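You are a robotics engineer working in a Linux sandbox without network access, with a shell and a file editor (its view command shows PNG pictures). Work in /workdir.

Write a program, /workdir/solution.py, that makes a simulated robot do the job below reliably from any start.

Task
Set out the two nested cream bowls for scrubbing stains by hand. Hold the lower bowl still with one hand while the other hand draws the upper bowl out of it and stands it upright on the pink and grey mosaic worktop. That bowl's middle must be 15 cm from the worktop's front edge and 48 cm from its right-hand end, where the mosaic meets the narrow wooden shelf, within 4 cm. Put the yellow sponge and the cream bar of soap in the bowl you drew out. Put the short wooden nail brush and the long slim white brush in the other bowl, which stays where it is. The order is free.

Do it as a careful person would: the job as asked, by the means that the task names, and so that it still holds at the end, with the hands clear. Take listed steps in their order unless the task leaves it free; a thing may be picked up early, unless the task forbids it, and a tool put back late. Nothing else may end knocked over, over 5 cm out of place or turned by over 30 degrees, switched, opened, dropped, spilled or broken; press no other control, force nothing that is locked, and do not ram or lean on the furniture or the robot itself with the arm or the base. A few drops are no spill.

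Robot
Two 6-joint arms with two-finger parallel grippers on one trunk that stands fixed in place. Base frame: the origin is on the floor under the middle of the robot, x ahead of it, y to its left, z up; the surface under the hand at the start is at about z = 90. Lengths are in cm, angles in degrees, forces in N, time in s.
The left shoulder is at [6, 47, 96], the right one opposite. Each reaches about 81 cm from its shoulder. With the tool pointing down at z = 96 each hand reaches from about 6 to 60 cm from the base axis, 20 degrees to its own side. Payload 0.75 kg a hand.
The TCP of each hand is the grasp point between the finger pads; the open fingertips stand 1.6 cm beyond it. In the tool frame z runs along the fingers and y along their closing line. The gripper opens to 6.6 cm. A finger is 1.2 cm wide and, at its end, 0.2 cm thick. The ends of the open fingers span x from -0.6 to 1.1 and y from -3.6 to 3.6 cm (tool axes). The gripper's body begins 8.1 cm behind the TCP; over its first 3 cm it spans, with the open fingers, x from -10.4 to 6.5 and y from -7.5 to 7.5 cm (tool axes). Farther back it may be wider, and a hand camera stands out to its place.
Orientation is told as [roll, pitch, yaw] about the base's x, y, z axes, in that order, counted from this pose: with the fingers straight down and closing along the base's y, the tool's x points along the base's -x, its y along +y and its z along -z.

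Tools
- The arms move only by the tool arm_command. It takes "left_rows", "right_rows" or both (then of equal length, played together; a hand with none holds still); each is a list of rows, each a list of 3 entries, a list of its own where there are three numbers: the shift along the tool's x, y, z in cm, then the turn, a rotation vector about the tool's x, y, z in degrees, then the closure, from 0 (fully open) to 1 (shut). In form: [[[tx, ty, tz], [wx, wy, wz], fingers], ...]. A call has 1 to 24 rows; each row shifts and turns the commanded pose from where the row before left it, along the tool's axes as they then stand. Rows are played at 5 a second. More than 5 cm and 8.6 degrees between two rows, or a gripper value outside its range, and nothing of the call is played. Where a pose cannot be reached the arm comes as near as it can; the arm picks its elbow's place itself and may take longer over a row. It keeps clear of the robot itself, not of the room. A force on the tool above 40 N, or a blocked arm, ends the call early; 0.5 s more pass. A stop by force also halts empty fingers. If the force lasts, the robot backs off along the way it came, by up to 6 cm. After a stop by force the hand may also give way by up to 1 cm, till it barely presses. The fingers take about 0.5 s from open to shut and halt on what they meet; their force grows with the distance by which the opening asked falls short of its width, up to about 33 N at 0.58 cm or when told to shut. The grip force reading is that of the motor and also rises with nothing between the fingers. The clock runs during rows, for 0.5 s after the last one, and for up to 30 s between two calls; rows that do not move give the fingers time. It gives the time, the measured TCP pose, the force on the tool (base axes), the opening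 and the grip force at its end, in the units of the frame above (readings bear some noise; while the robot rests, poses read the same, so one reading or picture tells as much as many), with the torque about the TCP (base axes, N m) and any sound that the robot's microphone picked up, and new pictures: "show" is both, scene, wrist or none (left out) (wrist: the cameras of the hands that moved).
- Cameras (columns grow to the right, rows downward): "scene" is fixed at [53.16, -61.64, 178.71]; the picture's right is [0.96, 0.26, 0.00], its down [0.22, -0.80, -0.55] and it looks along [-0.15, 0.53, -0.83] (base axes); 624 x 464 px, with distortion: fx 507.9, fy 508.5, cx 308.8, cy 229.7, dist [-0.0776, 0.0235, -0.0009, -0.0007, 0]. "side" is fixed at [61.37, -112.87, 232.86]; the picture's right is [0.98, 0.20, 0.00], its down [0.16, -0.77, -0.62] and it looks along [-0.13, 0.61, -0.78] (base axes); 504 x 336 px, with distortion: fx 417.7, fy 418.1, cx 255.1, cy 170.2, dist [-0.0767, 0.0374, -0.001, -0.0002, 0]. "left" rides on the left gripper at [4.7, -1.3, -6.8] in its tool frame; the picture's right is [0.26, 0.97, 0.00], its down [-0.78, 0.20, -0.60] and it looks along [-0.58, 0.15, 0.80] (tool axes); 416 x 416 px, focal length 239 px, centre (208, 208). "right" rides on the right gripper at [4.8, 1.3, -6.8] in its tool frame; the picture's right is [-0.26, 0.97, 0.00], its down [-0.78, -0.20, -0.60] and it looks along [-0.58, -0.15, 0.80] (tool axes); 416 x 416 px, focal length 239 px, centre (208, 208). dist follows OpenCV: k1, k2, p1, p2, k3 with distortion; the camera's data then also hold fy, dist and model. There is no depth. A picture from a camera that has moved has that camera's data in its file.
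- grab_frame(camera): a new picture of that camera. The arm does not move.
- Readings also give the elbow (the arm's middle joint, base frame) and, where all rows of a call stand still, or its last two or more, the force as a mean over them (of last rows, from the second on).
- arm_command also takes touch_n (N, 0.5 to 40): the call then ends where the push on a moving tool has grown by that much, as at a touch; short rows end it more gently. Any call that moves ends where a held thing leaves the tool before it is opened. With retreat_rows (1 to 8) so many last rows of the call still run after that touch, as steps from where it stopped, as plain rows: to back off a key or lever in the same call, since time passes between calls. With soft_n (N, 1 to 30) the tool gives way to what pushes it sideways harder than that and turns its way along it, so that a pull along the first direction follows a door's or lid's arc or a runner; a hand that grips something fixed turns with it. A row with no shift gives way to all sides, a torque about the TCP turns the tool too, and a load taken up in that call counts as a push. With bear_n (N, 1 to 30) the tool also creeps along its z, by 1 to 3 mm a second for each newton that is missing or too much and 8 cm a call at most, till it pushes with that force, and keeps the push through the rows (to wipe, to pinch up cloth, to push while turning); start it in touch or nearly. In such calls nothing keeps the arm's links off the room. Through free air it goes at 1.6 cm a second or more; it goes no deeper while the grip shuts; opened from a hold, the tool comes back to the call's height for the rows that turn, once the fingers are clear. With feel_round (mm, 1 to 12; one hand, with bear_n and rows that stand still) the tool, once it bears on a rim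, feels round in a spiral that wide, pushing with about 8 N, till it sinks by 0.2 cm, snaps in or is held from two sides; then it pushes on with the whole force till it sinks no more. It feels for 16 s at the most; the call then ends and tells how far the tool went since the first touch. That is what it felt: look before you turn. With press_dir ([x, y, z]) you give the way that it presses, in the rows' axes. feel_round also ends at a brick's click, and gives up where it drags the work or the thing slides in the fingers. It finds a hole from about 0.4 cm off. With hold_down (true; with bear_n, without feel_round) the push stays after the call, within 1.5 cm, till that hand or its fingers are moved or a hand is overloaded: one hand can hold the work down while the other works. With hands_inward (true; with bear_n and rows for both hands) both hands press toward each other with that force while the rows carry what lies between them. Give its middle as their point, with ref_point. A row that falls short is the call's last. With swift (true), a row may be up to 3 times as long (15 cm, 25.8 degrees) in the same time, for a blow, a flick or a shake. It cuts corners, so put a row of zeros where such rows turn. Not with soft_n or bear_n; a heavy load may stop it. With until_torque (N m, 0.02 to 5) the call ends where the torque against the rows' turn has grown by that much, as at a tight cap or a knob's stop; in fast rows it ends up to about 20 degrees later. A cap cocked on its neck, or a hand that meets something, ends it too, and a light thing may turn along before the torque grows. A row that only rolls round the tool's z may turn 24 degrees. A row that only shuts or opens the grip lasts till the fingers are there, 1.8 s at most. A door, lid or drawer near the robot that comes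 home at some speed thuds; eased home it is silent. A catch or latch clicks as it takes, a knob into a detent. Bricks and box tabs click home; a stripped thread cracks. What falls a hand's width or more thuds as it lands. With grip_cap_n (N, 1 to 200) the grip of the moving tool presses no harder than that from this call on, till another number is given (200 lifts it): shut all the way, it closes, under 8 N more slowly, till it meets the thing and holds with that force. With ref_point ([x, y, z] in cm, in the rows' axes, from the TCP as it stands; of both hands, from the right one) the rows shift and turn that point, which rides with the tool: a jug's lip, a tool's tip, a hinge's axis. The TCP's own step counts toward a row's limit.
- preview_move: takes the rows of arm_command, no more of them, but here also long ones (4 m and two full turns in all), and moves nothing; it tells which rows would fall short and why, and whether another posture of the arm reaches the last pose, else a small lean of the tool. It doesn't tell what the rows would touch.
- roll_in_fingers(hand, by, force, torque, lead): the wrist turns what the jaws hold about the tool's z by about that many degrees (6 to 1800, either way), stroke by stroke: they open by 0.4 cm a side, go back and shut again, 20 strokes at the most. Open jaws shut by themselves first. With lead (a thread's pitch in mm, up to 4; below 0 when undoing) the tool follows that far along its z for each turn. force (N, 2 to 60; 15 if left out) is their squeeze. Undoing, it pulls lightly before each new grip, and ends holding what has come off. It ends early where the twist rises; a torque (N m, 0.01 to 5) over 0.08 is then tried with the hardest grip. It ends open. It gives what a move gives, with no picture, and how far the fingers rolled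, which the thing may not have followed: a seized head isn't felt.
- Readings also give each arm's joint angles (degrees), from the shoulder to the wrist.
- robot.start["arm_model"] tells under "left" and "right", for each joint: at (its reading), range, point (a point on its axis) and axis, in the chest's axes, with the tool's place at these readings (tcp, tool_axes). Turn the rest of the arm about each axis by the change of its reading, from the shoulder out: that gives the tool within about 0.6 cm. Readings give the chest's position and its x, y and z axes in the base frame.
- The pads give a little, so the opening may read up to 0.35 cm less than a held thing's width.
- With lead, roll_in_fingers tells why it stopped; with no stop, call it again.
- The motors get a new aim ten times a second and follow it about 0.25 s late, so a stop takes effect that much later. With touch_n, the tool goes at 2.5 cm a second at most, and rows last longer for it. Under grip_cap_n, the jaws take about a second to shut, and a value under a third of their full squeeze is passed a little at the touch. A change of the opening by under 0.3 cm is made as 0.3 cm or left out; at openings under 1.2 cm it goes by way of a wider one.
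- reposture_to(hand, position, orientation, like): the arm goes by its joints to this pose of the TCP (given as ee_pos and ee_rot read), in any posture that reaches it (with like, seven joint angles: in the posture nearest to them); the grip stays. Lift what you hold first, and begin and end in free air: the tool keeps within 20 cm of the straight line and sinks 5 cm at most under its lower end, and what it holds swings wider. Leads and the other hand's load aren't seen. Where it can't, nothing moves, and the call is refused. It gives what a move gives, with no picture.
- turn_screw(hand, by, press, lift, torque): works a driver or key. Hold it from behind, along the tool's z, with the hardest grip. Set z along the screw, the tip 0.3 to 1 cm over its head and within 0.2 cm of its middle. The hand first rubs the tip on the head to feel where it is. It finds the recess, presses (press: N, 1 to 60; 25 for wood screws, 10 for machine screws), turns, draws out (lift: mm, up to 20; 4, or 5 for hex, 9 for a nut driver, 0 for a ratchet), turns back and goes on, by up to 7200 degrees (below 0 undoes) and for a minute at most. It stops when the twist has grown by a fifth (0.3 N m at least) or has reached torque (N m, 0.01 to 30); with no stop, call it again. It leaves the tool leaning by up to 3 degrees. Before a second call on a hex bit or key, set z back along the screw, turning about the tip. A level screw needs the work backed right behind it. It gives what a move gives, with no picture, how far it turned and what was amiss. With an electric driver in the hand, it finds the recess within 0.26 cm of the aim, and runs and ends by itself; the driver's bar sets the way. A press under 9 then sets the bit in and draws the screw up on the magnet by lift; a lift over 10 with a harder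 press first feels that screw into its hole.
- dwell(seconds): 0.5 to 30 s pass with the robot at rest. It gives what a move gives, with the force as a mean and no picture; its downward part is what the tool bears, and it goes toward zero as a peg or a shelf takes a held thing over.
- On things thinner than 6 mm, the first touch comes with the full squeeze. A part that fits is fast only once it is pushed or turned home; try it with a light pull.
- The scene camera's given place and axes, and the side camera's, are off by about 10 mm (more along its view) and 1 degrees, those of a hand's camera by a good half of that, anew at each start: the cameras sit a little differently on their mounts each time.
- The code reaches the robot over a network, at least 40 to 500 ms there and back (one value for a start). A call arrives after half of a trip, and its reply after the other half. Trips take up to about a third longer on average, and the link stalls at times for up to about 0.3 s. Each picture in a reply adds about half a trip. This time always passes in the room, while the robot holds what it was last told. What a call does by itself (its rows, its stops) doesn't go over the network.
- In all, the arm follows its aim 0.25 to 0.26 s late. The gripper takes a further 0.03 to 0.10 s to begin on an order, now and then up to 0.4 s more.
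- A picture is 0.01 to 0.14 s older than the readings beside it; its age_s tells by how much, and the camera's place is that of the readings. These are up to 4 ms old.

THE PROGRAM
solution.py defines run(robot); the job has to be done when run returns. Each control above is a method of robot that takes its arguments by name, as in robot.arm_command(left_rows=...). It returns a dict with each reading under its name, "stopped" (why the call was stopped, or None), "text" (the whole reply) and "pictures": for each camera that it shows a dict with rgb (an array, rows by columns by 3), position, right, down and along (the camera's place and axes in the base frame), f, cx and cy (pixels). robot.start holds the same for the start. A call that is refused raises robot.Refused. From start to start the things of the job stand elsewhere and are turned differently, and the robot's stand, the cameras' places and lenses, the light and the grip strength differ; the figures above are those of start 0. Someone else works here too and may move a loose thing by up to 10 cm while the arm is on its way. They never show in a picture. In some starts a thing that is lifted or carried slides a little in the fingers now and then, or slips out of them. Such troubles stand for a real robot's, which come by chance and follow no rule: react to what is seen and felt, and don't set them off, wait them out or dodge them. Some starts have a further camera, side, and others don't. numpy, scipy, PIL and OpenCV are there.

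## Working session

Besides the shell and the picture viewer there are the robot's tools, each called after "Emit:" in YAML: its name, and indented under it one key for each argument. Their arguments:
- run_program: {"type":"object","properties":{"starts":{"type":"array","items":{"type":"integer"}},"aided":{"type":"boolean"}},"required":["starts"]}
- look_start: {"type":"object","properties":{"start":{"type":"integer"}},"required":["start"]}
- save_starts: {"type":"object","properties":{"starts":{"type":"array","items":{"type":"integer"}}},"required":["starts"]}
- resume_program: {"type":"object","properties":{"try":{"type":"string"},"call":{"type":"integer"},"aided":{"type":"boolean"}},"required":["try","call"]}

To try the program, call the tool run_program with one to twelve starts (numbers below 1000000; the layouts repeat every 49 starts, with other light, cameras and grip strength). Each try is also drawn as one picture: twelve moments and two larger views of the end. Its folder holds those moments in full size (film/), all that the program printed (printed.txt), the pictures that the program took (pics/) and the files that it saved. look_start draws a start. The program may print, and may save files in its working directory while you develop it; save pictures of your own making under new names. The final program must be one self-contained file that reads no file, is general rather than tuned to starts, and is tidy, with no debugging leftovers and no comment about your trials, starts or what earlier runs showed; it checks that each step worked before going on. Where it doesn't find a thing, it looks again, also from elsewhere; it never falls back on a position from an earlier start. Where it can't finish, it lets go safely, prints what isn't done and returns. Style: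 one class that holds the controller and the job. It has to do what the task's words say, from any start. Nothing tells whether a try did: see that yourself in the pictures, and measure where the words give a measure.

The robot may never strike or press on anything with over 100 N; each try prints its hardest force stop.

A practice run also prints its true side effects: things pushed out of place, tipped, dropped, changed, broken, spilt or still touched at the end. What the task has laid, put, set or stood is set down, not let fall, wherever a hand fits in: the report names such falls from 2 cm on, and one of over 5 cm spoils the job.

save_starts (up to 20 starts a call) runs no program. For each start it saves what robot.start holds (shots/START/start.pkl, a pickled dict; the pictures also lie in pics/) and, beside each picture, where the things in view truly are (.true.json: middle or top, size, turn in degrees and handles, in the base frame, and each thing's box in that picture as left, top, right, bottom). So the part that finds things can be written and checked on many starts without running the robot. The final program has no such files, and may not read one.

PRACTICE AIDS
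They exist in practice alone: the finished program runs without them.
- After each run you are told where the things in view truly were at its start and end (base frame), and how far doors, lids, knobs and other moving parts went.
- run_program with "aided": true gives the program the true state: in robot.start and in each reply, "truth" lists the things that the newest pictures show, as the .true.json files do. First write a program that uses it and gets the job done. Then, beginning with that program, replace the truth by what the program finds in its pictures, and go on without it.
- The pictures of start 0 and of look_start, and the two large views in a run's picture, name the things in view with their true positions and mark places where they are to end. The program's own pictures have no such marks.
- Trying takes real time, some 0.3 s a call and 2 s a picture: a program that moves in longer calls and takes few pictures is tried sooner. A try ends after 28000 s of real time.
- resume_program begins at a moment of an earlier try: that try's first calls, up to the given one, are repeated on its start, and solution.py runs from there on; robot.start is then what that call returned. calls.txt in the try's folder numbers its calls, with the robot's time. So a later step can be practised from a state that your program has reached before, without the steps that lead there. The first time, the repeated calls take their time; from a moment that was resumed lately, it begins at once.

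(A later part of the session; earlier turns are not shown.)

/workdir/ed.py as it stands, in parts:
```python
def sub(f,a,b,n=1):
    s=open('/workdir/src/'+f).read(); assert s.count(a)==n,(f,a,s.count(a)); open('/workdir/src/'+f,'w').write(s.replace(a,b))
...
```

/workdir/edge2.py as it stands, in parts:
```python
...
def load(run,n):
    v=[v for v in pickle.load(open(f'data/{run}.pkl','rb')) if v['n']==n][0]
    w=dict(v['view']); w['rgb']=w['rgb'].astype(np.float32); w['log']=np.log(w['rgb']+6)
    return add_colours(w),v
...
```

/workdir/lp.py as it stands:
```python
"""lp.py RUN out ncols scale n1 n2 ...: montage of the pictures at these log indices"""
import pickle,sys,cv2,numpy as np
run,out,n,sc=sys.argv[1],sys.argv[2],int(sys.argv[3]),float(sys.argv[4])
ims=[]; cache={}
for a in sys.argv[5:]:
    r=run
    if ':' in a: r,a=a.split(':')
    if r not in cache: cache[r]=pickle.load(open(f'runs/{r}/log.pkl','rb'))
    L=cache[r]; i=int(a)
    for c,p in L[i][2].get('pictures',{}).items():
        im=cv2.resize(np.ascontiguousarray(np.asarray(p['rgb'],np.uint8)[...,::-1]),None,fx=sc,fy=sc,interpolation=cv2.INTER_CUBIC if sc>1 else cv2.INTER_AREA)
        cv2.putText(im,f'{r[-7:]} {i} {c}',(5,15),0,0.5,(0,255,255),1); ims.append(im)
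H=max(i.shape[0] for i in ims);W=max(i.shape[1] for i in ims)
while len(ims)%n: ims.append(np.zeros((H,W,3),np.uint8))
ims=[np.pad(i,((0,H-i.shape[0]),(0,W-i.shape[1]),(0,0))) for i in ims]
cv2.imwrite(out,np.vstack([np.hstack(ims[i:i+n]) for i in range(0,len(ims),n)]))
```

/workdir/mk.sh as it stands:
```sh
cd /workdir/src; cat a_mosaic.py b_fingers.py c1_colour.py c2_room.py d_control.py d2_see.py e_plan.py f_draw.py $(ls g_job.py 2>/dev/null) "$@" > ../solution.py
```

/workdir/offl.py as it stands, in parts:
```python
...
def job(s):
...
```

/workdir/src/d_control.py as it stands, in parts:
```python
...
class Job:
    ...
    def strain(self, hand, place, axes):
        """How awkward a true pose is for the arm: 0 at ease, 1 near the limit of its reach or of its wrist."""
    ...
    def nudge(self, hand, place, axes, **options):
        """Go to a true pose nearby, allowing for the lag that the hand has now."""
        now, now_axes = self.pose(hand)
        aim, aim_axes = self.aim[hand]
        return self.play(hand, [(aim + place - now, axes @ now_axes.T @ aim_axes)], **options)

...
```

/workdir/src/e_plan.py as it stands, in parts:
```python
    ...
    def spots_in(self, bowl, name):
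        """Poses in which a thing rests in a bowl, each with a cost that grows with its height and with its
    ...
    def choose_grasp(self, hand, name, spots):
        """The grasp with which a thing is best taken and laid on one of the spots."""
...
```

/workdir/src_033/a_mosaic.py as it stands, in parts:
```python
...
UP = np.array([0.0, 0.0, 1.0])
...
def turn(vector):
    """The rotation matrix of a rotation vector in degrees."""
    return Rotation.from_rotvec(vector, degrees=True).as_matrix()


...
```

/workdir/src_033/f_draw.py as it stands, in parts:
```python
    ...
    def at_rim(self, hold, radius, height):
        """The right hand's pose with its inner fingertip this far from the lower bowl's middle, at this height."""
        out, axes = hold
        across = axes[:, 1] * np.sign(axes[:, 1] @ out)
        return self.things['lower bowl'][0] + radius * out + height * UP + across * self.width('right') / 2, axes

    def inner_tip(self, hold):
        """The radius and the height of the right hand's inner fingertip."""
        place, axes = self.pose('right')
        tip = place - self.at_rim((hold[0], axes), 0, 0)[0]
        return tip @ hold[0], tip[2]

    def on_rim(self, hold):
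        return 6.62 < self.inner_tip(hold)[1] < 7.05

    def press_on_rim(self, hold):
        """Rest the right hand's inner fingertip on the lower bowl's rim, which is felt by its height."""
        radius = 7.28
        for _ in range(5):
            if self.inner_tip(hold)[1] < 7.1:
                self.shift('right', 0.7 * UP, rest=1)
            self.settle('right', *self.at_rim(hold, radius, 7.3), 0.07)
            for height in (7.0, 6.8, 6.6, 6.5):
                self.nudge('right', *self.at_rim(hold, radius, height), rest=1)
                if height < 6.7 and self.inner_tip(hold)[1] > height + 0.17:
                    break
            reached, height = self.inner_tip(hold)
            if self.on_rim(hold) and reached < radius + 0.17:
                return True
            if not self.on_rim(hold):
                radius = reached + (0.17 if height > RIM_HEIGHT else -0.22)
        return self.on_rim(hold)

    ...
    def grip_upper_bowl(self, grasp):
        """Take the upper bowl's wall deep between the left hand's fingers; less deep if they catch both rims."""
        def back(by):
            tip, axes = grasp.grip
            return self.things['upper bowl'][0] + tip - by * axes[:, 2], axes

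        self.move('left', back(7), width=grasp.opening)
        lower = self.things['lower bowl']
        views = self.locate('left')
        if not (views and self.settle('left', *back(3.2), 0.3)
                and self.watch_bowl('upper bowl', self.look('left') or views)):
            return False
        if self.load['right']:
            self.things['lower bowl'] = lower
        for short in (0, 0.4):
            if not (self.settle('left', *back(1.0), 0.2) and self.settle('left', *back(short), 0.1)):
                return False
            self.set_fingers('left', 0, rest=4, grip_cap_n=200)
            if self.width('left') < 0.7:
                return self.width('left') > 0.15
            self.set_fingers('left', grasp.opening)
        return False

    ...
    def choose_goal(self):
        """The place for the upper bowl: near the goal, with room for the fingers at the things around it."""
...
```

```bash
cd /workdir && cat > rim3.py <<'E'
import pickle,numpy as np
D=pickle.load(open('data/rim2.pkl','rb'))
rows=[]
for run,A in D.items():
    if not len(A): continue
    # first descent
    idx=[i for i in range(len(A)) if A[i,2]<7.25]
    if not idx: continue
    a=idx[0]; b=a
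    while b+1<len(A) and A[b+1,2]<A[b,2]: b+=1
    again=b<len(A)-1
    rows.append((A[b,5],'%-13s start z %.2f lag %.2f | '%(run,A[a-1,5],A[a-1,6])+' '.join('%.2f/%.2f'%(A[i,5],A[i,6]) for i in range(a,b+1)).ljust(40)+' r %.2f true %.2f dw %+.2f Fz %4.1f t%d up %.2f t%d %s'%(A[b,3],A[b,4],A[b,7]-A[a-1,7],A[b,8],A[b,9],A[b,10],A[b,11],'AGAIN end z %.2f true r %.2f'%(A[-1,5],A[-1,4]) if again else '')))
for _,s in sorted(rows): print(s)
E
python rim3.py
```

```text
026_start98   start z 7.19 lag 0.35 | 7.13/0.48 6.91/0.59 6.71/0.69 6.70/0.87  r 7.35 true 7.20 dw +0.06 Fz  8.5 t0 up -0.45 t0 
030_start125  start z 7.27 lag -0.10 | 7.27/0.17 6.77/0.14 6.74/0.25 6.72/0.45  r 7.33 true 7.23 dw +0.09 Fz  2.9 t0 up -0.44 t0 
032_start157  start z 7.29 lag 0.42 | 7.14/0.56 6.84/0.60 6.76/0.75 6.75/0.98  r 7.23 true 7.14 dw +0.07 Fz  8.4 t0 up -0.36 t0 
025_start58   start z 7.24 lag 0.13 | 7.06/0.19 7.03/0.43 6.76/0.58 6.75/0.83  r 7.27 true 7.20 dw +0.04 Fz  2.2 t0 up -0.41 t0 
033_start180  start z 7.22 lag 0.38 | 7.11/0.49 6.78/0.47 6.77/0.63            r 7.31 true 7.24 dw +0.03 Fz  7.8 t0 up -0.36 t0 
032_start155  start z 7.28 lag -0.12 | 7.21/0.09 6.79/0.09 6.78/0.26            r 7.26 true 7.35 dw +0.02 Fz 10.6 t0 up -0.31 t0 
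026_start129  start z 7.22 lag 0.31 | 7.05/0.36 6.91/0.47 6.79/0.64            r 7.22 true 7.16 dw +0.04 Fz  5.1 t0 up -0.41 t0 
032_start162  start z 7.29 lag 0.29 | 7.01/0.30 6.92/0.42 6.79/0.61            r 7.28 true 7.26 dw +0.00 Fz  7.1 t0 up -0.31 t0 
028_start74   start z 7.32 lag 0.27 | 7.05/0.32 6.92/0.44 6.79/0.62            r 7.27 true 7.18 dw +0.04 Fz  9.0 t0 up -0.41 t0 
033_start163  start z 7.26 lag -0.22 | 7.05/-0.17 6.88/-0.09 6.79/0.10          r 7.27 true 7.21 dw +0.02 Fz  7.3 t0 up -0.39 t0 
025_start59   start z 7.26 lag 0.28 | 7.18/0.47 6.81/0.48 6.80/0.66            r 7.24 true 7.21 dw +0.03 Fz  8.2 t0 up -0.36 t0 
032_start163  start z 7.49 lag 0.02 | 7.00/0.01 6.80/0.01 6.77/0.18 6.80/0.47  r 7.28 true 7.19 dw +0.02 Fz  9.5 t0 up -0.41 t0 
026_start134  start z 7.32 lag -0.02 | 6.99/-0.03 6.81/-0.01 6.80/0.19          r 7.37 true 7.35 dw +0.00 Fz  8.4 t0 up -0.40 t0 
028_start109  start z 7.34 lag 0.39 | 7.06/0.46 6.81/0.47 6.80/0.66            r 7.32 true 7.17 dw +0.00 Fz  5.9 t0 up -0.41 t0 
030_start66   start z 7.30 lag 0.43 | 7.04/0.47 6.81/0.48 6.81/0.67            r 7.31 true 7.26 dw +0.02 Fz  8.0 t0 up -0.41 t0 
028_start111  start z 7.28 lag 0.37 | 7.10/0.47 6.85/0.52 6.81/0.73            r 7.29 true 7.21 dw +0.00 Fz  1.7 t0 up -0.36 t0 
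032_start165  start z 7.34 lag -0.30 | 7.20/-0.11 6.84/-0.07 6.81/0.13          r 7.32 true 7.31 dw +0.03 Fz  2.8 t0 up -0.40 t0 
032_start150  start z 7.32 lag 0.32 | 6.90/0.23 6.93/0.36 6.81/0.57            r 7.32 true 7.25 dw +0.00 Fz -0.6 t0 up -0.44 t0 
025_start64   start z 7.20 lag 0.31 | 6.99/0.30 6.82/0.31 6.82/0.53            r 7.23 true 7.15 dw +0.00 Fz  5.8 t0 up -0.41 t0 
029_start133  start z 7.22 lag -0.08 | 7.10/0.02 6.89/0.11 6.82/0.34            r 7.44 true 7.38 dw +0.00 Fz  7.9 t0 up -0.35 t0 
033_start159  start z 7.23 lag 0.56 | 6.98/0.54 6.97/0.69 6.83/0.92            r 7.30 true 7.22 dw +0.03 Fz  9.9 t0 up -0.36 t0 
033_start171  start z 7.35 lag 0.60 | 6.97/0.57 6.83/0.60 6.83/0.82            r 7.32 true 7.21 dw +0.04 Fz  9.8 t0 up -0.36 t0 
025_start67   start z 7.38 lag -0.20 | 7.10/-0.10 6.93/0.03 6.84/0.27           r 7.29 true 7.21 dw +0.00 Fz 10.5 t0 up -0.41 t0 
027_start102  start z 7.14 lag 0.18 | 7.12/0.30 7.12/0.62 6.85/0.85            r 7.25 true 7.27 dw +0.04 Fz 10.9 t0 up -0.43 t0 
026_start125  start z 7.41 lag 0.15 | 6.89/0.05 6.88/0.11 6.89/0.39            r 7.32 true 7.25 dw +0.06 Fz  7.8 t0 up -0.41 t0 
028_start120  start z 7.35 lag 0.22 | 7.01/0.23 7.00/0.42 6.90/0.70            r 7.26 true 7.26 dw +0.05 Fz 12.3 t0 up -0.50 t2 
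033_start109  start z 7.31 lag 0.46 | 7.02/0.48 6.98/0.66 6.90/0.93            r 7.35 true 7.21 dw +0.07 Fz 14.3 t0 up -0.45 t0 
033_start181  start z 7.20 lag 0.38 | 7.03/0.40 7.02/0.62 6.92/0.92            r 7.26 true 7.20 dw +0.09 Fz 13.4 t1 up -0.31 t1 
027_start125  start z 7.35 lag -0.14 | 6.99/-0.15 6.94/-0.01 6.93/0.31          r 7.27 true 7.18 dw +0.03 Fz  9.3 t0 up -0.41 t0 
025_start57   start z 7.27 lag 0.34 | 7.10/0.44 6.96/0.59 6.93/0.91            r 7.20 true 7.15 dw +0.03 Fz  8.8 t0 up -0.36 t0 
025_start65   start z 7.25 lag 0.20 | 6.93/0.12 6.94/0.28 6.93/0.60            r 7.24 true 7.15 dw +0.01 Fz  7.2 t0 up -0.39 t0 
026_start100  start z 7.31 lag -0.36 | 7.26/-0.11 7.05/0.12 6.93/0.47           r 7.37 true 7.29 dw +0.00 Fz -0.7 t0 up -0.44 t0 
033_start177  start z 7.23 lag -0.11 | 6.87/-0.24 6.95/-0.11 6.93/0.22          r 7.20 true 7.17 dw +0.03 Fz  7.1 t0 up -0.39 t0 
028_start102  start z 7.44 lag -0.03 | 7.14/0.12 7.12/0.42 6.95/0.76            r 7.22 true 7.23 dw +0.04 Fz 12.5 t0 up -0.39 t2 
029_start84   start z 7.29 lag 0.47 | 7.00/0.47 6.99/0.66 6.95/0.98            r 7.21 true 7.10 dw +0.06 Fz 14.2 t0 up -0.41 t0 
028_start133  start z 7.17 lag 0.13 | 7.10/0.20 7.06/0.46 6.95/0.80            r 7.46 true 7.18 dw +0.09 Fz 15.1 t2 up -0.32 t2 AGAIN end z 7.01 true r 7.17
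032_start159  start z 7.28 lag 0.27 | 7.22/0.49 7.10/0.78 6.96/1.13            r 7.35 true 7.25 dw +0.07 Fz 13.8 t0 up -0.36 t0 
027_start68   start z 7.25 lag -0.46 | 7.37/-0.08 7.04/0.15 6.96/0.49           r 7.33 true 7.24 dw +0.05 Fz  9.2 t0 up -0.44 t0 
026_start122  start z 7.26 lag 0.31 | 6.97/0.28 6.96/0.44 6.97/0.79            r 7.23 true 7.13 dw +0.04 Fz  8.4 t0 up -0.36 t0 
025_start60   start z 7.21 lag 0.31 | 7.28/0.59 6.99/0.77 6.97/1.12            r 7.21 true 7.08 dw +0.07 Fz 13.1 t0 up -0.46 t0 
033_start175  start z 7.29 lag -0.20 | 7.42/0.22 7.00/0.42 6.97/0.77            r 7.22 true 7.21 dw +0.03 Fz 12.7 t0 up -0.41 t0 
032_start156  start z 7.22 lag -0.03 | 7.19/0.16 6.99/0.34 6.97/0.70            r 7.24 true 7.16 dw +0.04 Fz  7.1 t0 up -0.41 t0 
025_start70   start z 7.19 lag 0.28 | 7.08/0.35 6.99/0.54 6.98/0.91            r 7.25 true 7.14 dw +0.03 Fz  7.0 t0 up -0.40 t0 
026_start112  start z 7.25 lag -0.18 | 7.09/-0.08 6.92/0.02 6.99/0.42           r 7.29 true 7.34 dw +0.00 Fz  0.5 t0 up -0.30 t0 
026_start120  start z 7.18 lag -0.08 | 7.16/0.07 7.03/0.30 7.01/0.69            r 7.22 true 7.17 dw +0.05 Fz 14.9 t0 up -0.40 t0 
028_start68   start z 7.25 lag -0.26 | 7.12/-0.15 7.06/0.11 7.01/0.50           r 7.22 true 7.16 dw +0.05 Fz 10.7 t0 up -0.36 t0 
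025_start62   start z 7.27 lag 0.00 | 7.02/0.02 7.02/0.24 7.01/0.63            r 7.26 true 7.15 dw +0.06 Fz 11.8 t0 up -0.36 t0 
028_start54   start z 7.28 lag 0.06 | 7.11/0.16 7.05/0.40 7.01/0.78            r 7.27 true 7.18 dw +0.08 Fz 13.5 t1 up -0.32 t1 
025_start61   start z 7.24 lag 0.14 | 7.07/0.20 7.05/0.43 7.01/0.84            r 7.27 true 7.09 dw +0.08 Fz  9.5 t1 up -0.41 t1 
026_start118  start z 7.40 lag -0.19 | 7.26/0.07 7.04/0.30 7.02/0.70            r 7.26 true 7.17 dw +0.07 Fz 12.5 t0 up -0.41 t0 
028_start63   start z 7.21 lag -0.18 | 7.20/0.02 7.05/0.26 7.02/0.68            r 7.25 true 7.25 dw +0.02 Fz  4.3 t0 up -0.30 t0 
032_start149  start z 7.22 lag -0.21 | 7.15/-0.06 7.05/0.19 7.02/0.61           r 7.31 true 7.22 dw +0.03 Fz  2.3 t0 up -0.41 t0 
029_start53   start z 7.15 lag 0.01 | 7.03/0.03 7.03/0.25 7.02/0.67            r 7.21 true 7.14 dw +0.03 Fz  9.1 t0 up -0.41 t0 
030_start63   start z 7.34 lag -0.06 | 7.17/0.11 7.02/0.31 7.03/0.71            r 7.19 true 7.15 dw +0.07 Fz  7.7 t0 up -0.40 t0 
027_start103  start z 7.36 lag 0.47 | 7.05/0.52 7.04/0.76 7.03/1.17            r 7.20 true 7.15 dw +0.04 Fz 12.0 t0 up -0.35 t0 
032_start154  start z 7.32 lag 0.31 | 7.12/0.43 7.04/0.65 7.03/1.07            r 7.23 true 7.23 dw +0.08 Fz 11.3 t0 up -0.31 t0 
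025_start72   start z 7.27 lag -0.12 | 7.03/-0.09 7.03/0.13 7.03/0.55           r 7.27 true 7.18 dw +0.06 Fz  5.4 t0 up -0.40 t0 
026_start124  start z 7.33 lag -0.18 | 7.13/-0.05 7.07/0.20 7.04/0.61           r 7.21 true 7.15 dw +0.08 Fz 14.5 t0 up -0.41 t0 
033_start150  start z 7.27 lag 0.15 | 7.25/0.41 7.03/0.64 7.04/1.07            r 7.22 true 7.22 dw +0.03 Fz 12.9 t0 up -0.32 t0 
027_start120  start z 7.41 lag -0.04 | 7.26/0.22 7.07/0.46 7.04/0.89            r 7.22 true 7.15 dw +0.07 Fz 12.5 t0 up -0.40 t0 
026_start136  start z 7.21 lag 0.30 | 7.07/0.36 7.05/0.60 7.04/1.03            r 7.23 true 7.13 dw +0.08 Fz 11.4 t0 up -0.41 t0 
029_start71   start z 7.41 lag 0.08 | 7.07/0.15 7.05/0.39 7.04/0.82            r 7.19 true 7.17 dw +0.07 Fz 15.0 t0 up -0.40 t0 
032_start148  start z 7.25 lag 0.20 | 7.16/0.35 7.14/0.68 7.05/1.11            r 7.36 true 7.19 dw +0.06 Fz 14.6 t1 up -0.35 t1 
029_start120  start z 7.23 lag -0.15 | 7.27/0.11 7.09/0.39 7.05/0.83            r 7.20 true 7.13 dw +0.07 Fz 14.4 t0 up -0.40 t0 
027_start127  start z 7.33 lag 0.43 | 7.28/0.71 7.09/0.97 7.05/1.40            r 7.24 true 7.16 dw +0.12 Fz 11.1 t1 up -0.35 t1 AGAIN end z 6.77 true r 7.43
028_start81   start z 7.20 lag -0.70 | 7.21/-0.49 7.08/-0.22 7.06/0.19          r 7.07 true 6.99 dw +0.11 Fz 10.6 t0 up -0.40 t0 AGAIN end z 7.04 true r 7.13
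030_start112  start z 7.30 lag -0.10 | 7.11/-0.00 7.12/0.30 7.06/0.74           r 7.26 true 7.28 dw +0.11 Fz 14.1 t0 up -0.30 t0 AGAIN end z 6.84 true r 7.46
025_start53   start z 7.25 lag -0.01 | 7.16/0.15 7.07/0.40 7.07/0.85            r 7.15 true 7.12 dw +0.09 Fz 14.5 t0 up -0.41 t0 AGAIN end z 6.85 true r 7.24
026_start126  start z 7.39 lag -0.00 | 7.27/0.27 7.12/0.58 7.07/1.02            r 7.19 true 7.20 dw +0.09 Fz 14.1 t0 up -0.31 t0 AGAIN end z 6.84 true r 7.32
032_start153  start z 7.35 lag 0.23 | 7.13/0.36 7.11/0.65 7.07/1.10            r 7.13 true 7.06 dw +0.07 Fz 13.2 t0 up -0.40 t0 AGAIN end z 7.01 true r 7.17
029_start102  start z 7.30 lag -0.06 | 7.16/0.10 7.10/0.40 7.08/0.85            r 7.15 true 7.16 dw +0.04 Fz 13.6 t0 up -0.39 t0 AGAIN end z 6.88 true r 7.26
027_start76   start z 7.35 lag -0.19 | 7.21/0.02 7.09/0.29 7.08/0.77            r 7.26 true 7.12 dw +0.07 Fz 12.0 t0 up -0.44 t0 AGAIN end z 6.83 true r 7.28
033_start168  start z 7.28 lag 0.42 | 7.11/0.53 7.09/0.81 7.09/1.30            r 7.20 true 7.11 dw +0.04 Fz 11.1 t0 up -0.36 t0 AGAIN end z 7.02 true r 7.18
027_start112  start z 7.26 lag -0.27 | 7.19/-0.08 7.14/0.25 7.09/0.71           r 7.10 true 7.09 dw +0.08 Fz 14.4 t0 up -0.40 t0 AGAIN end z 7.04 true r 7.28
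033_start184  start z 7.26 lag -0.02 | 7.10/0.07 7.10/0.35 7.09/0.81            r 7.25 true 7.17 dw +0.14 Fz 15.9 t0 up -0.44 t0 AGAIN end z 6.84 true r 7.32
030_start133  start z 7.33 lag 0.09 | 7.13/0.22 7.12/0.53 7.11/1.04            r 7.18 true 7.12 dw +0.03 Fz 12.4 t0 up -0.38 t0 AGAIN end z 6.98 true r 7.29
030_start76   start z 7.19 lag -0.23 | 7.18/-0.06 7.17/0.29 7.13/0.80           r 7.18 true 7.11 dw +0.12 Fz 13.8 t0 up -0.32 t0 AGAIN end z 6.83 true r 7.34
033_start170  start z 7.32 lag 0.01 | 7.29/0.30 7.15/0.64 7.14/1.15            r 7.12 true 7.08 dw +0.09 Fz 13.9 t0 up -0.40 t0 AGAIN end z 6.98 true r 7.15
```

```bash
cd /workdir && python - <<'E'
import pickle,numpy as np
np.set_printoptions(precision=2,suppress=True,linewidth=200)
L=pickle.load(open('runs/033_start170/log.pkl','rb'))
w=[t for t in L[0][2]['truth'] if t['name']=='mosaic worktop'][0]['top']; o=np.array([w[0]-26,w[1]-34,90])
for i in list(range(88,105))+list(range(143,156)):
    n,k,r=L[i]
    if n!='arm_command': continue
    B=[t for t in r['truth'] if t['name']=='cereal bowl']
    print(i,len(k.get('left_rows',[])),r['left_ee_pos']-o,'w',r['left_gripper_width'],r['left_wrist_force'],[(t['centre']-o,t['tilt']) for t in B])
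print(B[1])
E
python lp.py 033_start170 v/a.png 3 1.4 90 143 198
```

```text
88 2 [11.28 36.15 11.66] w 2.55 [9.3, -13.0, 5.7] [(array([15.1, 28.9,  3.4]), 0), (array([15. , 29.6,  6.2]), 6)]
89 2 [11.3  36.18 12.08] w 2.55 [0.2, 0.2, -8.5] [(array([15.1, 28.9,  3.4]), 0), (array([15. , 29.6,  6.2]), 6)]
91 3 [11.71 35.39 10.55] w 2.55 [1.6, -2.0, 6.6] [(array([15.1, 28.9,  3.4]), 0), (array([15. , 29.6,  6.2]), 6)]
92 2 [11.62 35.41  9.97] w 2.55 [1.2, -2.0, 6.5] [(array([15.1, 28.9,  3.4]), 0), (array([15. , 29.6,  6.2]), 6)]
93 2 [11.76 35.32  9.01] w 2.55 [3.0, -2.2, 6.6] [(array([15.1, 28.9,  3.4]), 0), (array([15. , 29.6,  6.2]), 6)]
94 5 [11.74 35.33  8.89] w 0.98 [-4.3, 6.2, 0.3] [(array([15.1, 28.9,  3.4]), 0), (array([15. , 29.6,  6.2]), 6)]
95 3 [11.69 35.32  8.81] w 2.58 [3.1, -3.3, 5.0] [(array([15.1, 28.9,  3.4]), 0), (array([15. , 29.6,  6.2]), 6)]
96 2 [11.74 35.37  9.87] w 2.58 [-1.1, 0.3, -8.5] [(array([15.1, 28.8,  3.4]), 0), (array([15. , 29.6,  6.2]), 6)]
97 2 [11.62 35.59 10.16] w 2.58 [10.9, -18.3, 4.8] [(array([15.1, 28.8,  3.4]), 0), (array([15. , 29.6,  6.2]), 6)]
98 2 [11.64 35.47  9.71] w 2.58 [1.6, -1.4, 5.1] [(array([15.1, 28.8,  3.4]), 0), (array([15. , 29.6,  6.2]), 6)]
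99 2 [11.72 35.22  9.27] w 2.58 [0.6, -3.0, 4.0] [(array([15.1, 28.8,  3.4]), 0), (array([15. , 29.6,  6.2]), 6)]
100 2 [11.81 35.37  9.24] w 2.58 [3.8, -4.5, 0.1] [(array([15.1, 28.8,  3.4]), 0), (array([15. , 29.6,  6.2]), 6)]
101 2 [11.77 35.57  9.27] w 2.58 [6.9, -9.2, 0.3] [(array([15.1, 28.8,  3.4]), 0), (array([15. , 29.6,  6.2]), 6)]
102 2 [11.64 35.45  9.39] w 2.58 [1.3, -0.2, -8.1] [(array([15.1, 28.8,  3.4]), 0), (array([15. , 29.6,  6.2]), 6)]
103 5 [11.63 35.46  9.46] w 0.99 [3.9, -4.6, 0.7] [(array([15.1, 28.9,  3.4]), 0), (array([15. , 29.7,  6.2]), 6)]
104 3 [11.64 35.42  9.59] w 2.59 [6.3, -8.0, -2.2] [(array([15.1, 28.8,  3.4]), 0), (array([15. , 29.6,  6.2]), 6)]
144 3 [ 9.99 34.02 10.13] w 2.59 [2.5, -1.7, 7.3] [(array([15.2, 28.7,  3.4]), 0), (array([15.1, 29.5,  6.2]), 6)]
145 2 [10.01 33.84  9.14] w 2.59 [2.2, -2.7, 6.0] [(array([15.2, 28.7,  3.4]), 0), (array([15.1, 29.5,  6.2]), 6)]
146 5 [ 9.95 33.83  9.07] w 1.05 [-2.3, 3.5, 4.1] [(array([15.2, 28.7,  3.4]), 0), (array([15.1, 29.5,  6.2]), 5)]
147 3 [ 9.97 33.84  8.97] w 2.65 [0.1, -0.1, 5.3] [(array([15.2, 28.7,  3.4]), 0), (array([15.1, 29.5,  6.2]), 5)]
148 2 [ 9.82 34.15  9.86] w 2.65 [0.2, 1.5, -7.8] [(array([15.2, 28.7,  3.4]), 0), (array([15.1, 29.5,  6.2]), 5)]
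149 2 [ 9.87 34.06 10.41] w 2.65 [9.3, -16.7, 3.5] [(array([15.2, 28.7,  3.4]), 0), (array([15.1, 29.5,  6.2]), 5)]
150 2 [ 9.93 34.12 10.26] w 2.65 [-2.3, 2.7, 1.6] [(array([15.2, 28.7,  3.4]), 0), (array([15.1, 29.5,  6.2]), 5)]
151 2 [10.05 34.09  9.37] w 2.65 [-2.0, 4.0, 1.4] [(array([15.2, 28.7,  3.4]), 0), (array([15.1, 29.5,  6.2]), 5)]
152 2 [10.01 33.95  9.26] w 2.65 [10.4, -17.5, 3.9] [(array([15.2, 28.7,  3.4]), 0), (array([15.1, 29.5,  6.2]), 5)]
153 2 [ 9.94 33.95  9.52] w 2.65 [1.9, -3.2, -4.5] [(array([15.2, 28.7,  3.4]), 0), (array([15.1, 29.5,  6.2]), 5)]
154 5 [ 9.87 33.87  9.62] w 0.94 [-1.0, 0.7, -2.7] [(array([15.2, 28.7,  3.4]), 0), (array([15.1, 29.5,  6.2]), 5)]
155 3 [ 9.97 33.85  9.69] w 2.64 [4.3, -7.6, -2.6] [(array([15.2, 28.7,  3.4]), 0), (array([15. , 29.3,  6.1]), 3)]
{'name': 'cereal bowl', 'centre': [38.0, -0.7, 96.1], 'size': [15.0, 14.8, 6.8], 'yaw': -117.0, 'tilt': 3, 'foot_top_z': [92.1, 100.1]}
```

View /workdir/v/a.png

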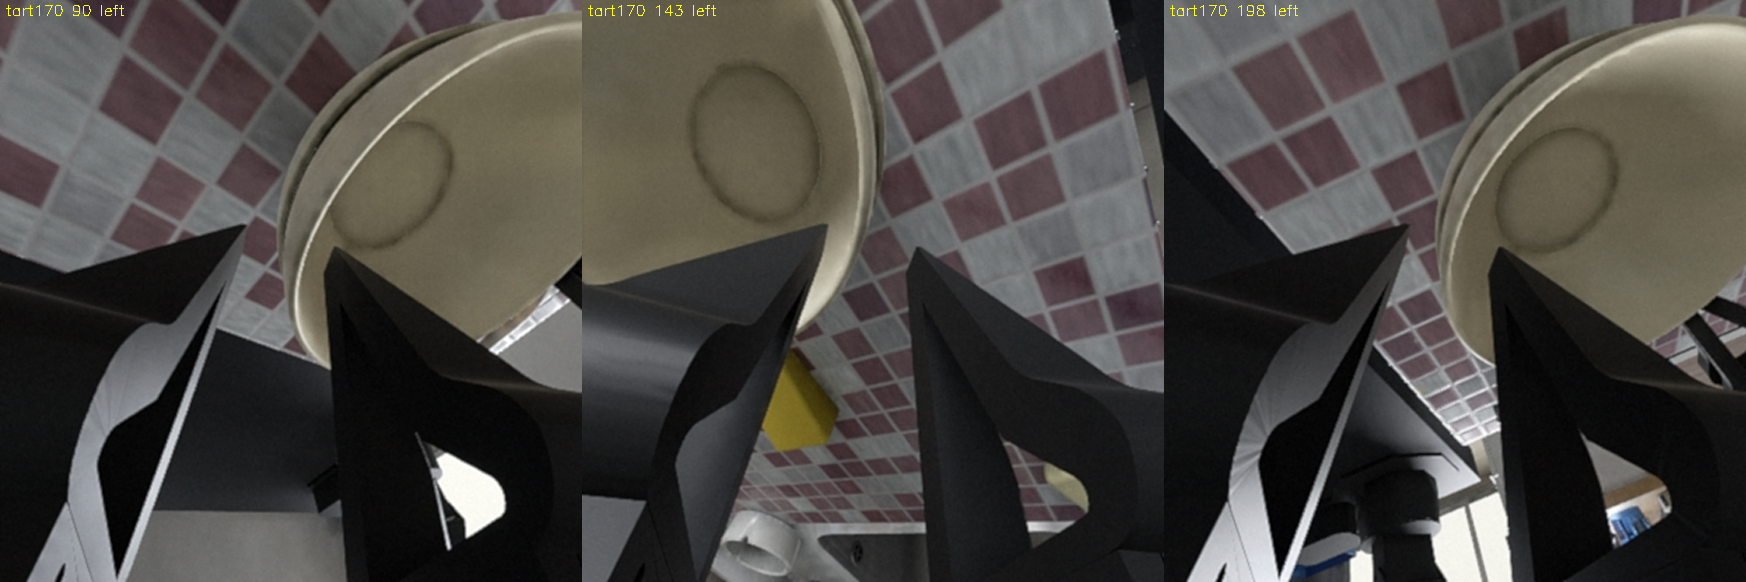

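```bash
cd /workdir && cat > gw1.py <<'E'
import pickle,glob,numpy as np
np.set_printoptions(precision=2,suppress=True,linewidth=200)
W=[]
for f in sorted(glob.glob('runs/0*/log.pkl')):
    if int(f[5:8])<21: continue
    L=pickle.load(open(f,'rb')); out=[]
    for i,(n,k,r) in enumerate(L):
        if k.get('grip_cap_n')==200 and 'left_rows' in k:
            B=[t for t in r['truth'] if t['name']=='cereal bowl']
            out.append((i,round(r['left_ee_pos'][2]-90,1),r['left_gripper_width'],[t['tilt'] for t in B]))
    if out: W.append(out[0][2])
    if any(o[2]>.55 for o in out): print(f[5:-8],out)
print(len(W),np.percentile(W,[0,10,50,90,97]))
E
time python gw1.py
```

```text
027_start120 [(40, 8.4, 0.95, [1, 1]), (83, 8.8, 0.31, [0, 0]), (188, 6.3, 0.32, [0, 0])]
028_start102 [(44, 8.2, 0.97, [0, 1]), (81, 8.8, 0.97, [1, 1]), (122, 9.0, 1.09, [2, 2]), (171, 9.6, 0.31, [0, 1])]
028_start120 [(43, 8.2, 1.12, [1, 4]), (82, 8.9, 0.34, [0, 0])]
028_start133 [(59, 8.9, 0.9, [1, 1]), (108, 9.1, 1.07, [2, 3]), (151, 8.9, 0.35, [0, 0])]
029_start120 [(42, 8.1, 0.95, [0, 0]), (48, 8.6, 0.34, [0, 0])]
029_start71 [(48, 8.1, 0.96, [0, 0]), (54, 8.8, 0.32, [0, 1])]
030_start112 [(50, 9.5, 0.45, [0, 0]), (119, 9.6, 1.01, [3, 3]), (126, 10.0, 0.32, [2, 2])]
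033_start170 [(48, 8.8, 0.98, [3, 8]), (54, 9.3, 1.05, [3, 10]), (94, 8.9, 0.98, [0, 6]), (103, 9.5, 0.99, [0, 6]), (146, 9.1, 1.05, [0, 5]), (154, 9.6, 0.94, [0, 5]), (201, 9.2, 0.43, [0, 0])]
116 [0.29 0.31 0.34 0.45 0.96]
real	0m4.988s
user	0m2.127s
sys	0m2.324s
```

```bash
cd /workdir && python - <<'E'
from ed import *
sub('f_draw.py','return 6.62 < self.inner_tip(hold)[1] < 7.05','return 6.62 < self.inner_tip(hold)[1] < 7.2')
sub('f_draw.py','''            if self.inner_tip(hold)[1] < 7.1:
                self.shift''','''            if self.inner_tip(hold)[1] < 7.25:
                self.shift''')
sub('f_draw.py','''            for height in (7.0, 6.8, 6.6, 6.5):
                self.nudge('right', *self.at_rim(hold, radius, height), rest=1)
                if height < 6.7 and self.inner_tip(hold)[1] > height + 0.17:
                    break
''','''            for height, held_up in ((7.0, 0.5), (6.8, 0.26), (6.6, 0.17), (6.5, 0.17)):
                self.nudge('right', *self.at_rim(hold, radius, height), rest=1)
                if self.inner_tip(hold)[1] > height + held_up:
                    break
''')
sub('f_draw.py','for short in (0, 0.4):','for short in (0, 0.4, 1.0):')
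sub('f_draw.py','''less deep if they catch both rims."""''','''less deep if they don't shut on it."""''')
E
sh mk.sh x_dev.py; python - <<'E'
import sys; sys.argv=['x']
from offl import *
s=184%49
j=job(s); j.nested=False; j.things['upper bowl']=(j.choose_goal(),np.eye(3))
for p,y in (((36.6,15.7,0),-119),((38,22,0),-30),((39,8,0),0),((36,10,0),120)):
    j.things['nail brush']=np.array(p,float),turn(UP*y)
    g=j.choose_grasp('right','nail brush',j.spots_in('lower bowl','nail brush')); print(p,y,g and (g.cost,j.strain('right',*g.pose),j.strain('right',*g.above)))
E
```

```text
(36.6, 15.7, 0) -119 (np.float64(1.8973140689428827), np.float64(0.6393322140137201), np.float64(0.1539358203246497))
(38, 22, 0) -30 (np.float64(8.247775451974544), np.float64(1.0945676678379783), 0)
(39, 8, 0) 0 (np.float64(1.1586701709483176), np.float64(0.49399894468328753), 0)
(36, 10, 0) 120 (np.float64(2.5600047902399012), np.float64(0.41522114271115385), np.float64(0.23015247891097523))
```

Emit:
run_program:
  starts: [170,184,102,133,76,112,120,126,153,168,127,81]
  aided: true

```text
start 170: the program ran to its end; ended at 349 s after 219 calls; force stops 0; side effects: none; picture: runs/034_start170/film.png
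truly, at the start (base frame, cm): cereal bowl middle [37.8, -1.0, 93.4], turned -90.0 degrees; cereal bowl middle [37.8, -1.0, 95.9], turned -108.0 degrees; mosaic worktop top [49.0, 4.0, 90.0], turned -90.0 degrees; nail brush middle [39.5, -16.2, 91.7], turned 171.0 degrees; stain brush middle [35.9, -23.3, 91.3], turned 100.0 degrees; sponge middle [51.0, 16.5, 91.4]; soap bar middle [30.4, 33.2, 91.0], turned 23.0 degrees
truly, at the end (base frame, cm): cereal bowl middle [37.7, -0.4, 93.4], turned -87.0 degrees; cereal bowl middle [36.8, 18.7, 93.4], turned -105.0 degrees; mosaic worktop top [49.0, 4.0, 90.0], turned -90.0 degrees; nail brush middle [37.8, -1.0, 93.5], turned -137.0 degrees; stain brush middle [38.5, 3.7, 95.8], turned 128.0 degrees; sponge middle [36.3, 19.0, 95.3]; soap bar middle [36.8, 18.7, 92.8], turned 91.0 degrees
truly, parts that move: tap lever turns from 0 (shut) to 90 (open) degrees: 0 at the start, 0 to 0 on the way, 0 at the end; tap spout turns from 0 (shut) to 40 (open) degrees: 0 at the start, 0 to 0 on the way, 0 at the end

start 184: the program ran to its end; ended at 395 s after 239 calls; force stops 0; side effects: none; picture: runs/034_start184/film.png
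truly, at the start (base frame, cm): cereal bowl middle [41.6, -1.0, 93.4], turned -90.0 degrees; cereal bowl middle [41.6, -1.0, 95.9], turned -108.0 degrees; mosaic worktop top [54.0, 4.0, 90.0], turned -90.0 degrees; nail brush middle [55.8, -9.2, 91.7], turned -82.0 degrees; stain brush middle [43.0, -20.3, 91.3], turned 155.0 degrees; sponge middle [56.0, 16.5, 91.4]; soap bar middle [44.0, 34.8, 91.0], turned 40.0 degrees
truly, at the end (base frame, cm): cereal bowl middle [41.6, -0.1, 93.4], turned -95.0 degrees; cereal bowl middle [41.4, 18.5, 93.4], turned -111.0 degrees; mosaic worktop top [54.0, 4.0, 90.0], turned -90.0 degrees; nail brush middle [41.5, -1.1, 93.5], turned -136.0 degrees; stain brush middle [43.1, 3.0, 95.9], turned 121.0 degrees; sponge middle [41.7, 18.9, 95.2]; soap bar middle [41.6, 18.3, 92.8], turned 107.0 degrees
truly, parts that move: tap lever turns from 0 (shut) to 90 (open) degrees: 0 at the start, 0 to 0 on the way, 0 at the end; tap spout turns from 0 (shut) to 40 (open) degrees: 0 at the start, 0 to 0 on the way, 0 at the end

start 102: the program ran to its end; ended at 354 s after 226 calls; force stops 0; side effects: none; picture: runs/034_start102/film.png
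truly, at the start (base frame, cm): cereal bowl middle [42.4, -11.0, 93.4], turned -90.0 degrees; cereal bowl middle [42.4, -11.0, 95.9], turned -108.0 degrees; mosaic worktop top [54.0, -6.0, 90.0], turned -90.0 degrees; nail brush middle [58.6, -17.5, 91.7], turned -134.0 degrees; stain brush middle [49.4, -35.0, 91.3], turned -109.0 degrees; sponge middle [56.0, 6.5, 91.4]; soap bar middle [47.1, 24.2, 91.0], turned 59.0 degrees
truly, at the end (base frame, cm): cereal bowl middle [42.2, -10.7, 93.4], turned -91.0 degrees; cereal bowl middle [41.7, 8.4, 93.4], turned -111.0 degrees; mosaic worktop top [54.0, -6.0, 90.0], turned -90.0 degrees; nail brush middle [42.1, -11.1, 93.5], turned -180.0 degrees; stain brush middle [38.7, -10.3, 96.1], turned -45.0 degrees; sponge middle [41.8, 8.5, 95.2]; soap bar middle [41.7, 8.3, 92.8], turned 29.0 degrees
truly, parts that move: tap lever turns from 0 (shut) to 90 (open) degrees: 0 at the start, 0 to 0 on the way, 0 at the end; tap spout turns from 0 (shut) to 40 (open) degrees: 0 at the start, 0 to 0 on the way, 0 at the end

start 133: the program ran to its end; ended at 342 s after 227 calls; force stops 0; side effects: none; picture: runs/034_start133/film.png
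truly, at the start (base frame, cm): cereal bowl middle [39.2, -1.0, 93.4], turned -90.0 degrees; cereal bowl middle [39.2, -1.0, 95.9], turned -108.0 degrees; mosaic worktop top [49.0, 4.0, 90.0], turned -90.0 degrees; nail brush middle [53.1, -16.4, 91.7], turned 96.0 degrees; stain brush middle [44.7, -26.7, 91.3], turned 90.0 degrees; sponge middle [51.0, 16.5, 91.4]; soap bar middle [36.3, 34.2, 91.0], turned 158.0 degrees; soap box lid middle [65.5, -41.2, 90.4], turned -90.0 degrees
truly, at the end (base frame, cm): cereal bowl middle [39.5, -0.2, 93.4], turned -93.0 degrees; cereal bowl middle [37.1, 18.4, 93.4], turned -106.0 degrees; mosaic worktop top [49.0, 4.0, 90.0], turned -90.0 degrees; nail brush middle [39.7, -0.7, 93.5], turned 57.0 degrees; stain brush middle [40.3, 1.5, 96.6], turned 103.0 degrees; sponge middle [37.6, 18.4, 95.3]; soap bar middle [37.1, 18.3, 92.8], turned 90.0 degrees
truly, parts that move: tap lever turns from 0 (shut) to 90 (open) degrees: 0 at the start, 0 to 0 on the way, 0 at the end; tap spout turns from 0 (shut) to 40 (open) degrees: 0 at the start, 0 to 0 on the way, 0 at the end; worktop light switch turns from 0 (shut) to 12 (open) degrees: 0 at the start, 0 to 0 on the way, 0 at the end

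start 76: the program ran to its end; ended at 368 s after 242 calls; force stops 0; side effects: none; picture: runs/034_start76/film.png
truly, at the start (base frame, cm): cereal bowl middle [42.9, -1.0, 93.4], turned -90.0 degrees; cereal bowl middle [42.9, -1.0, 95.9], turned -108.0 degrees; mosaic worktop top [54.0, 4.0, 90.0], turned -90.0 degrees; nail brush middle [55.9, -2.6, 91.7], turned -94.0 degrees; stain brush middle [54.7, -24.2, 91.3], turned -39.0 degrees; sponge middle [56.0, 16.5, 91.4]; soap bar middle [35.3, 33.2, 91.0], turned 65.0 degrees
truly, at the end (base frame, cm): cereal bowl middle [42.8, -1.2, 93.4], turned -94.0 degrees; cereal bowl middle [41.1, 18.4, 93.4], turned -110.0 degrees; mosaic worktop top [54.0, 4.0, 90.0], turned -90.0 degrees; nail brush middle [42.3, -1.6, 93.5], turned -166.0 degrees; stain brush middle [42.5, -3.4, 96.8], turned -16.0 degrees; sponge middle [40.9, 17.4, 95.2]; soap bar middle [41.1, 18.3, 92.8], turned 30.0 degrees
truly, parts that move: tap lever turns from 0 (shut) to 90 (open) degrees: 0 at the start, 0 to 0 on the way, 0 at the end; tap spout turns from 0 (shut) to 40 (open) degrees: 0 at the start, 0 to 0 on the way, 0 at the end; worktop light switch turns from 0 (shut) to 12 (open) degrees: 0 at the start, 0 to 0 on the way, 0 at the end

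start 112: the program ran to its end; ended at 409 s after 249 calls; force stops 0; side effects: none; picture: runs/034_start112/film.png
truly, at the start (base frame, cm): cereal bowl middle [48.3, 4.0, 93.4], turned -90.0 degrees; cereal bowl middle [48.3, 4.0, 95.9], turned -108.0 degrees; mosaic worktop top [59.0, 9.0, 90.0], turned -90.0 degrees; nail brush middle [57.6, -9.8, 91.7], turned 166.0 degrees; stain brush middle [46.8, -22.4, 91.3], turned 89.0 degrees; sponge middle [61.0, 21.5, 91.4]; soap bar middle [48.0, 40.9, 91.0], turned 96.0 degrees
truly, at the end (base frame, cm): cereal bowl middle [48.3, 4.2, 93.4], turned -88.0 degrees; cereal bowl middle [46.5, 23.6, 93.4], turned -107.0 degrees; mosaic worktop top [59.0, 9.0, 90.0], turned -90.0 degrees; nail brush middle [49.2, 4.1, 93.6], turned -135.0 degrees; stain brush middle [48.9, 6.3, 96.4], turned 117.0 degrees; sponge middle [46.4, 23.9, 95.3]; soap bar middle [46.6, 23.6, 92.8], turned 105.0 degrees
truly, parts that move: washer start button slides from 0 (shut) to 2 (open) mm: -0 at the start, -0 to -0 on the way, -0 at the end; tap lever turns from 0 (shut) to 90 (open) degrees: 0 at the start, 0 to 0 on the way, 0 at the end; tap spout turns from 0 (shut) to 40 (open) degrees: 0 at the start, 0 to 0 on the way, 0 at the end

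start 120: the program ran to its end; ended at 311 s after 217 calls; force stops 0; side effects: none; picture: runs/034_start120/film.png
truly, at the start (base frame, cm): cereal bowl middle [37.9, -11.0, 93.4], turned -90.0 degrees; cereal bowl middle [37.9, -11.0, 95.9], turned -108.0 degrees; mosaic worktop top [49.0, -6.0, 90.0], turned -90.0 degrees; nail brush middle [47.5, -26.0, 91.7], turned 25.0 degrees; stain brush middle [38.2, -32.1, 91.3], turned -90.0 degrees; sponge middle [51.0, 6.5, 91.4]; soap bar middle [48.1, 23.1, 91.0], turned -112.0 degrees; tap spout middle [70.5, 49.1, 114.8], turned to 0.0 degrees (shut 0.0, open 40.0)
truly, at the end (base frame, cm): cereal bowl middle [37.9, -10.4, 93.4], turned -88.0 degrees; cereal bowl middle [37.0, 8.0, 93.4], turned -101.0 degrees; mosaic worktop top [49.0, -6.0, 90.0], turned -90.0 degrees; nail brush middle [38.0, -10.8, 93.6], turned 0.0 degrees; stain brush middle [35.1, -9.4, 96.2], turned -70.0 degrees; sponge middle [36.7, 8.4, 95.2]; soap bar middle [37.1, 8.0, 92.8], turned -163.0 degrees
truly, parts that move: tap spout turns from 0 (shut) to 40 (open) degrees: 0 at the start, 0 to 0 on the way, 0 at the end; tap lever turns from 0 (shut) to 90 (open) degrees: 0 at the start, 0 to 0 on the way, 0 at the end

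start 126: the program ran to its end; ended at 383 s after 218 calls; force stops 0; side effects: none; picture: runs/034_start126/film.png
truly, at the start (base frame, cm): cereal bowl middle [44.0, -11.0, 93.4], turned -90.0 degrees; cereal bowl middle [44.0, -11.0, 95.9], turned -108.0 degrees; mosaic worktop top [54.0, -6.0, 90.0], turned -90.0 degrees; nail brush middle [58.3, -28.6, 91.7], turned -3.0 degrees; stain brush middle [31.9, -32.7, 91.3], turned 18.0 degrees; sponge middle [56.0, 6.5, 91.4]; soap bar middle [50.8, 21.8, 91.0], turned -82.0 degrees
truly, at the end (base frame, cm): cereal bowl middle [44.1, -10.6, 93.4], turned -89.0 degrees; cereal bowl middle [41.5, 8.3, 93.4], turned -108.0 degrees; mosaic worktop top [54.0, -6.0, 90.0], turned -90.0 degrees; nail brush middle [44.2, -11.3, 93.6], turned 32.0 degrees; stain brush middle [46.3, -9.0, 96.1], turned 85.0 degrees; sponge middle [41.1, 8.4, 95.2]; soap bar middle [41.6, 8.1, 92.8], turned -150.0 degrees
truly, parts that move: tap spout turns from 0 (shut) to 40 (open) degrees: 0 at the start, 0 to 0 on the way, 0 at the end; tap lever turns from 0 (shut) to 90 (open) degrees: 0 at the start, 0 to 0 on the way, 0 at the end

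start 153: the program ran to its end; ended at 686 s after 482 calls; force stops 0; side effects: none; picture: runs/034_start153/film.png
truly, at the start (base frame, cm): cereal bowl middle [46.0, -6.0, 93.4], turned -90.0 degrees; cereal bowl middle [46.0, -6.0, 95.9], turned -108.0 degrees; mosaic worktop top [54.0, -1.0, 90.0], turned -90.0 degrees; nail brush middle [59.1, -27.2, 91.7], turned 77.0 degrees; stain brush middle [36.9, -24.8, 91.3], turned -147.0 degrees; sponge middle [56.0, 11.5, 91.4]; soap bar middle [55.0, 27.0, 91.0], turned 97.0 degrees
truly, at the end (base frame, cm): cereal bowl middle [45.8, -3.3, 93.4], turned -84.0 degrees; cereal bowl middle [43.3, 14.1, 93.4], turned -102.0 degrees; mosaic worktop top [54.0, -1.0, 90.0], turned -90.0 degrees; nail brush middle [80.7, -30.2, 91.7], turned 89.0 degrees; stain brush middle [47.8, -1.1, 95.5], turned 136.0 degrees; sponge middle [43.8, 14.2, 95.3]; soap bar middle [43.4, 14.1, 92.8], turned 105.0 degrees
truly, parts that move: tap lever turns from 0 (shut) to 90 (open) degrees: 0 at the start, 0 to 0 on the way, 0 at the end; tap spout turns from 0 (shut) to 40 (open) degrees: 0 at the start, 0 to 0 on the way, 0 at the end; worktop light switch turns from 0 (shut) to 12 (open) degrees: 0 at the start, 0 to 0 on the way, 0 at the end
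Not done: the nail brush is not in the lower bowl

start 168: the program ran to its end; ended at 324 s after 222 calls; force stops 0; side effects: none; picture: runs/034_start168/film.png
truly, at the start (base frame, cm): cereal bowl middle [38.9, -6.0, 93.4], turned -90.0 degrees; cereal bowl middle [38.9, -6.0, 95.9], turned -108.0 degrees; mosaic worktop top [49.0, -1.0, 90.0], turned -90.0 degrees; nail brush middle [42.0, -31.8, 91.7], turned -160.0 degrees; stain brush middle [30.8, -28.8, 91.2], turned 26.0 degrees; sponge middle [51.0, 11.5, 91.4]; soap bar middle [50.3, 30.1, 91.0], turned -107.0 degrees; tap spout middle [70.5, 54.1, 114.8], turned to 0.0 degrees (shut 0.0, open 40.0)
truly, at the end (base frame, cm): cereal bowl middle [39.0, -6.1, 93.4], turned -90.0 degrees; cereal bowl middle [36.8, 13.2, 93.4], turned -108.0 degrees; mosaic worktop top [49.0, -1.0, 90.0], turned -90.0 degrees; nail brush middle [39.3, -6.6, 93.6], turned -135.0 degrees; stain brush middle [40.7, -3.9, 96.1], turned 101.0 degrees; sponge middle [36.1, 13.5, 95.2]; soap bar middle [36.9, 13.1, 92.8], turned -75.0 degrees; soap box lid middle [65.5, -46.2, 90.4], turned -90.0 degrees
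truly, parts that move: tap spout turns from 0 (shut) to 40 (open) degrees: 0 at the start, 0 to 0 on the way, 0 at the end; tap lever turns from 0 (shut) to 90 (open) degrees: 0 at the start, 0 to 0 on the way, 0 at the end

start 127: the program ran to its end; ended at 411 s after 298 calls; force stops 0; side effects: none; picture: runs/034_start127/film.png
truly, at the start (base frame, cm): cereal bowl middle [42.9, -1.0, 93.4], turned -90.0 degrees; cereal bowl middle [42.9, -1.0, 95.9], turned -108.0 degrees; mosaic worktop top [54.0, 4.0, 90.0], turned -90.0 degrees; nail brush middle [59.6, -18.1, 91.7], turned -172.0 degrees; stain brush middle [50.9, -22.0, 91.3], turned 11.0 degrees; sponge middle [56.0, 16.5, 91.4]; soap bar middle [33.7, 33.7, 91.0], turned -30.0 degrees
truly, at the end (base frame, cm): cereal bowl middle [43.0, 0.0, 93.4], turned -89.0 degrees; cereal bowl middle [41.9, 19.0, 93.4], turned -103.0 degrees; mosaic worktop top [54.0, 4.0, 90.0], turned -90.0 degrees; nail brush middle [43.6, -0.3, 93.6], turned -120.0 degrees; stain brush middle [40.2, -2.7, 95.9], turned 1.0 degrees; sponge middle [41.5, 18.4, 95.3]; soap bar middle [41.8, 18.9, 92.8], turned -74.0 degrees
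truly, parts that move: tap lever turns from 0 (shut) to 90 (open) degrees: 0 at the start, 0 to 0 on the way, 0 at the end; tap spout turns from 0 (shut) to 40 (open) degrees: 0 at the start, 0 to 0 on the way, 0 at the end; worktop light switch turns from 0 (shut) to 12 (open) degrees: 0 at the start, 0 to 0 on the way, 0 at the end

start 81: the program ran to its end; ended at 365 s after 240 calls; force stops 0; side effects: none; picture: runs/034_start81/film.png
truly, at the start (base frame, cm): cereal bowl middle [36.7, -1.0, 93.4], turned -90.0 degrees; cereal bowl middle [36.7, -1.0, 95.9], turned -108.0 degrees; mosaic worktop top [49.0, 4.0, 90.0], turned -90.0 degrees; nail brush middle [52.5, -9.4, 91.7], turned -91.0 degrees; stain brush middle [32.4, -24.1, 91.3], turned 130.0 degrees; sponge middle [51.0, 16.5, 91.4]; soap bar middle [36.5, 33.7, 91.0], turned -175.0 degrees; soap box lid middle [65.5, -41.2, 90.4], turned -90.0 degrees
truly, at the end (base frame, cm): cereal bowl middle [36.8, -0.5, 93.4], turned -83.0 degrees; cereal bowl middle [37.4, 18.1, 93.4], turned -98.0 degrees; mosaic worktop top [49.0, 4.0, 90.0], turned -90.0 degrees; nail brush middle [36.9, -0.8, 93.5], turned -122.0 degrees; stain brush middle [36.3, 3.5, 96.0], turned 148.0 degrees; sponge middle [38.0, 18.1, 95.3]; soap bar middle [37.4, 18.1, 92.8], turned -150.0 degrees
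truly, parts that move: tap lever turns from 0 (shut) to 90 (open) degrees: 0 at the start, 0 to 0 on the way, 0 at the end; tap spout turns from 0 (shut) to 40 (open) degrees: 0 at the start, 0 to 0 on the way, 0 at the end
```

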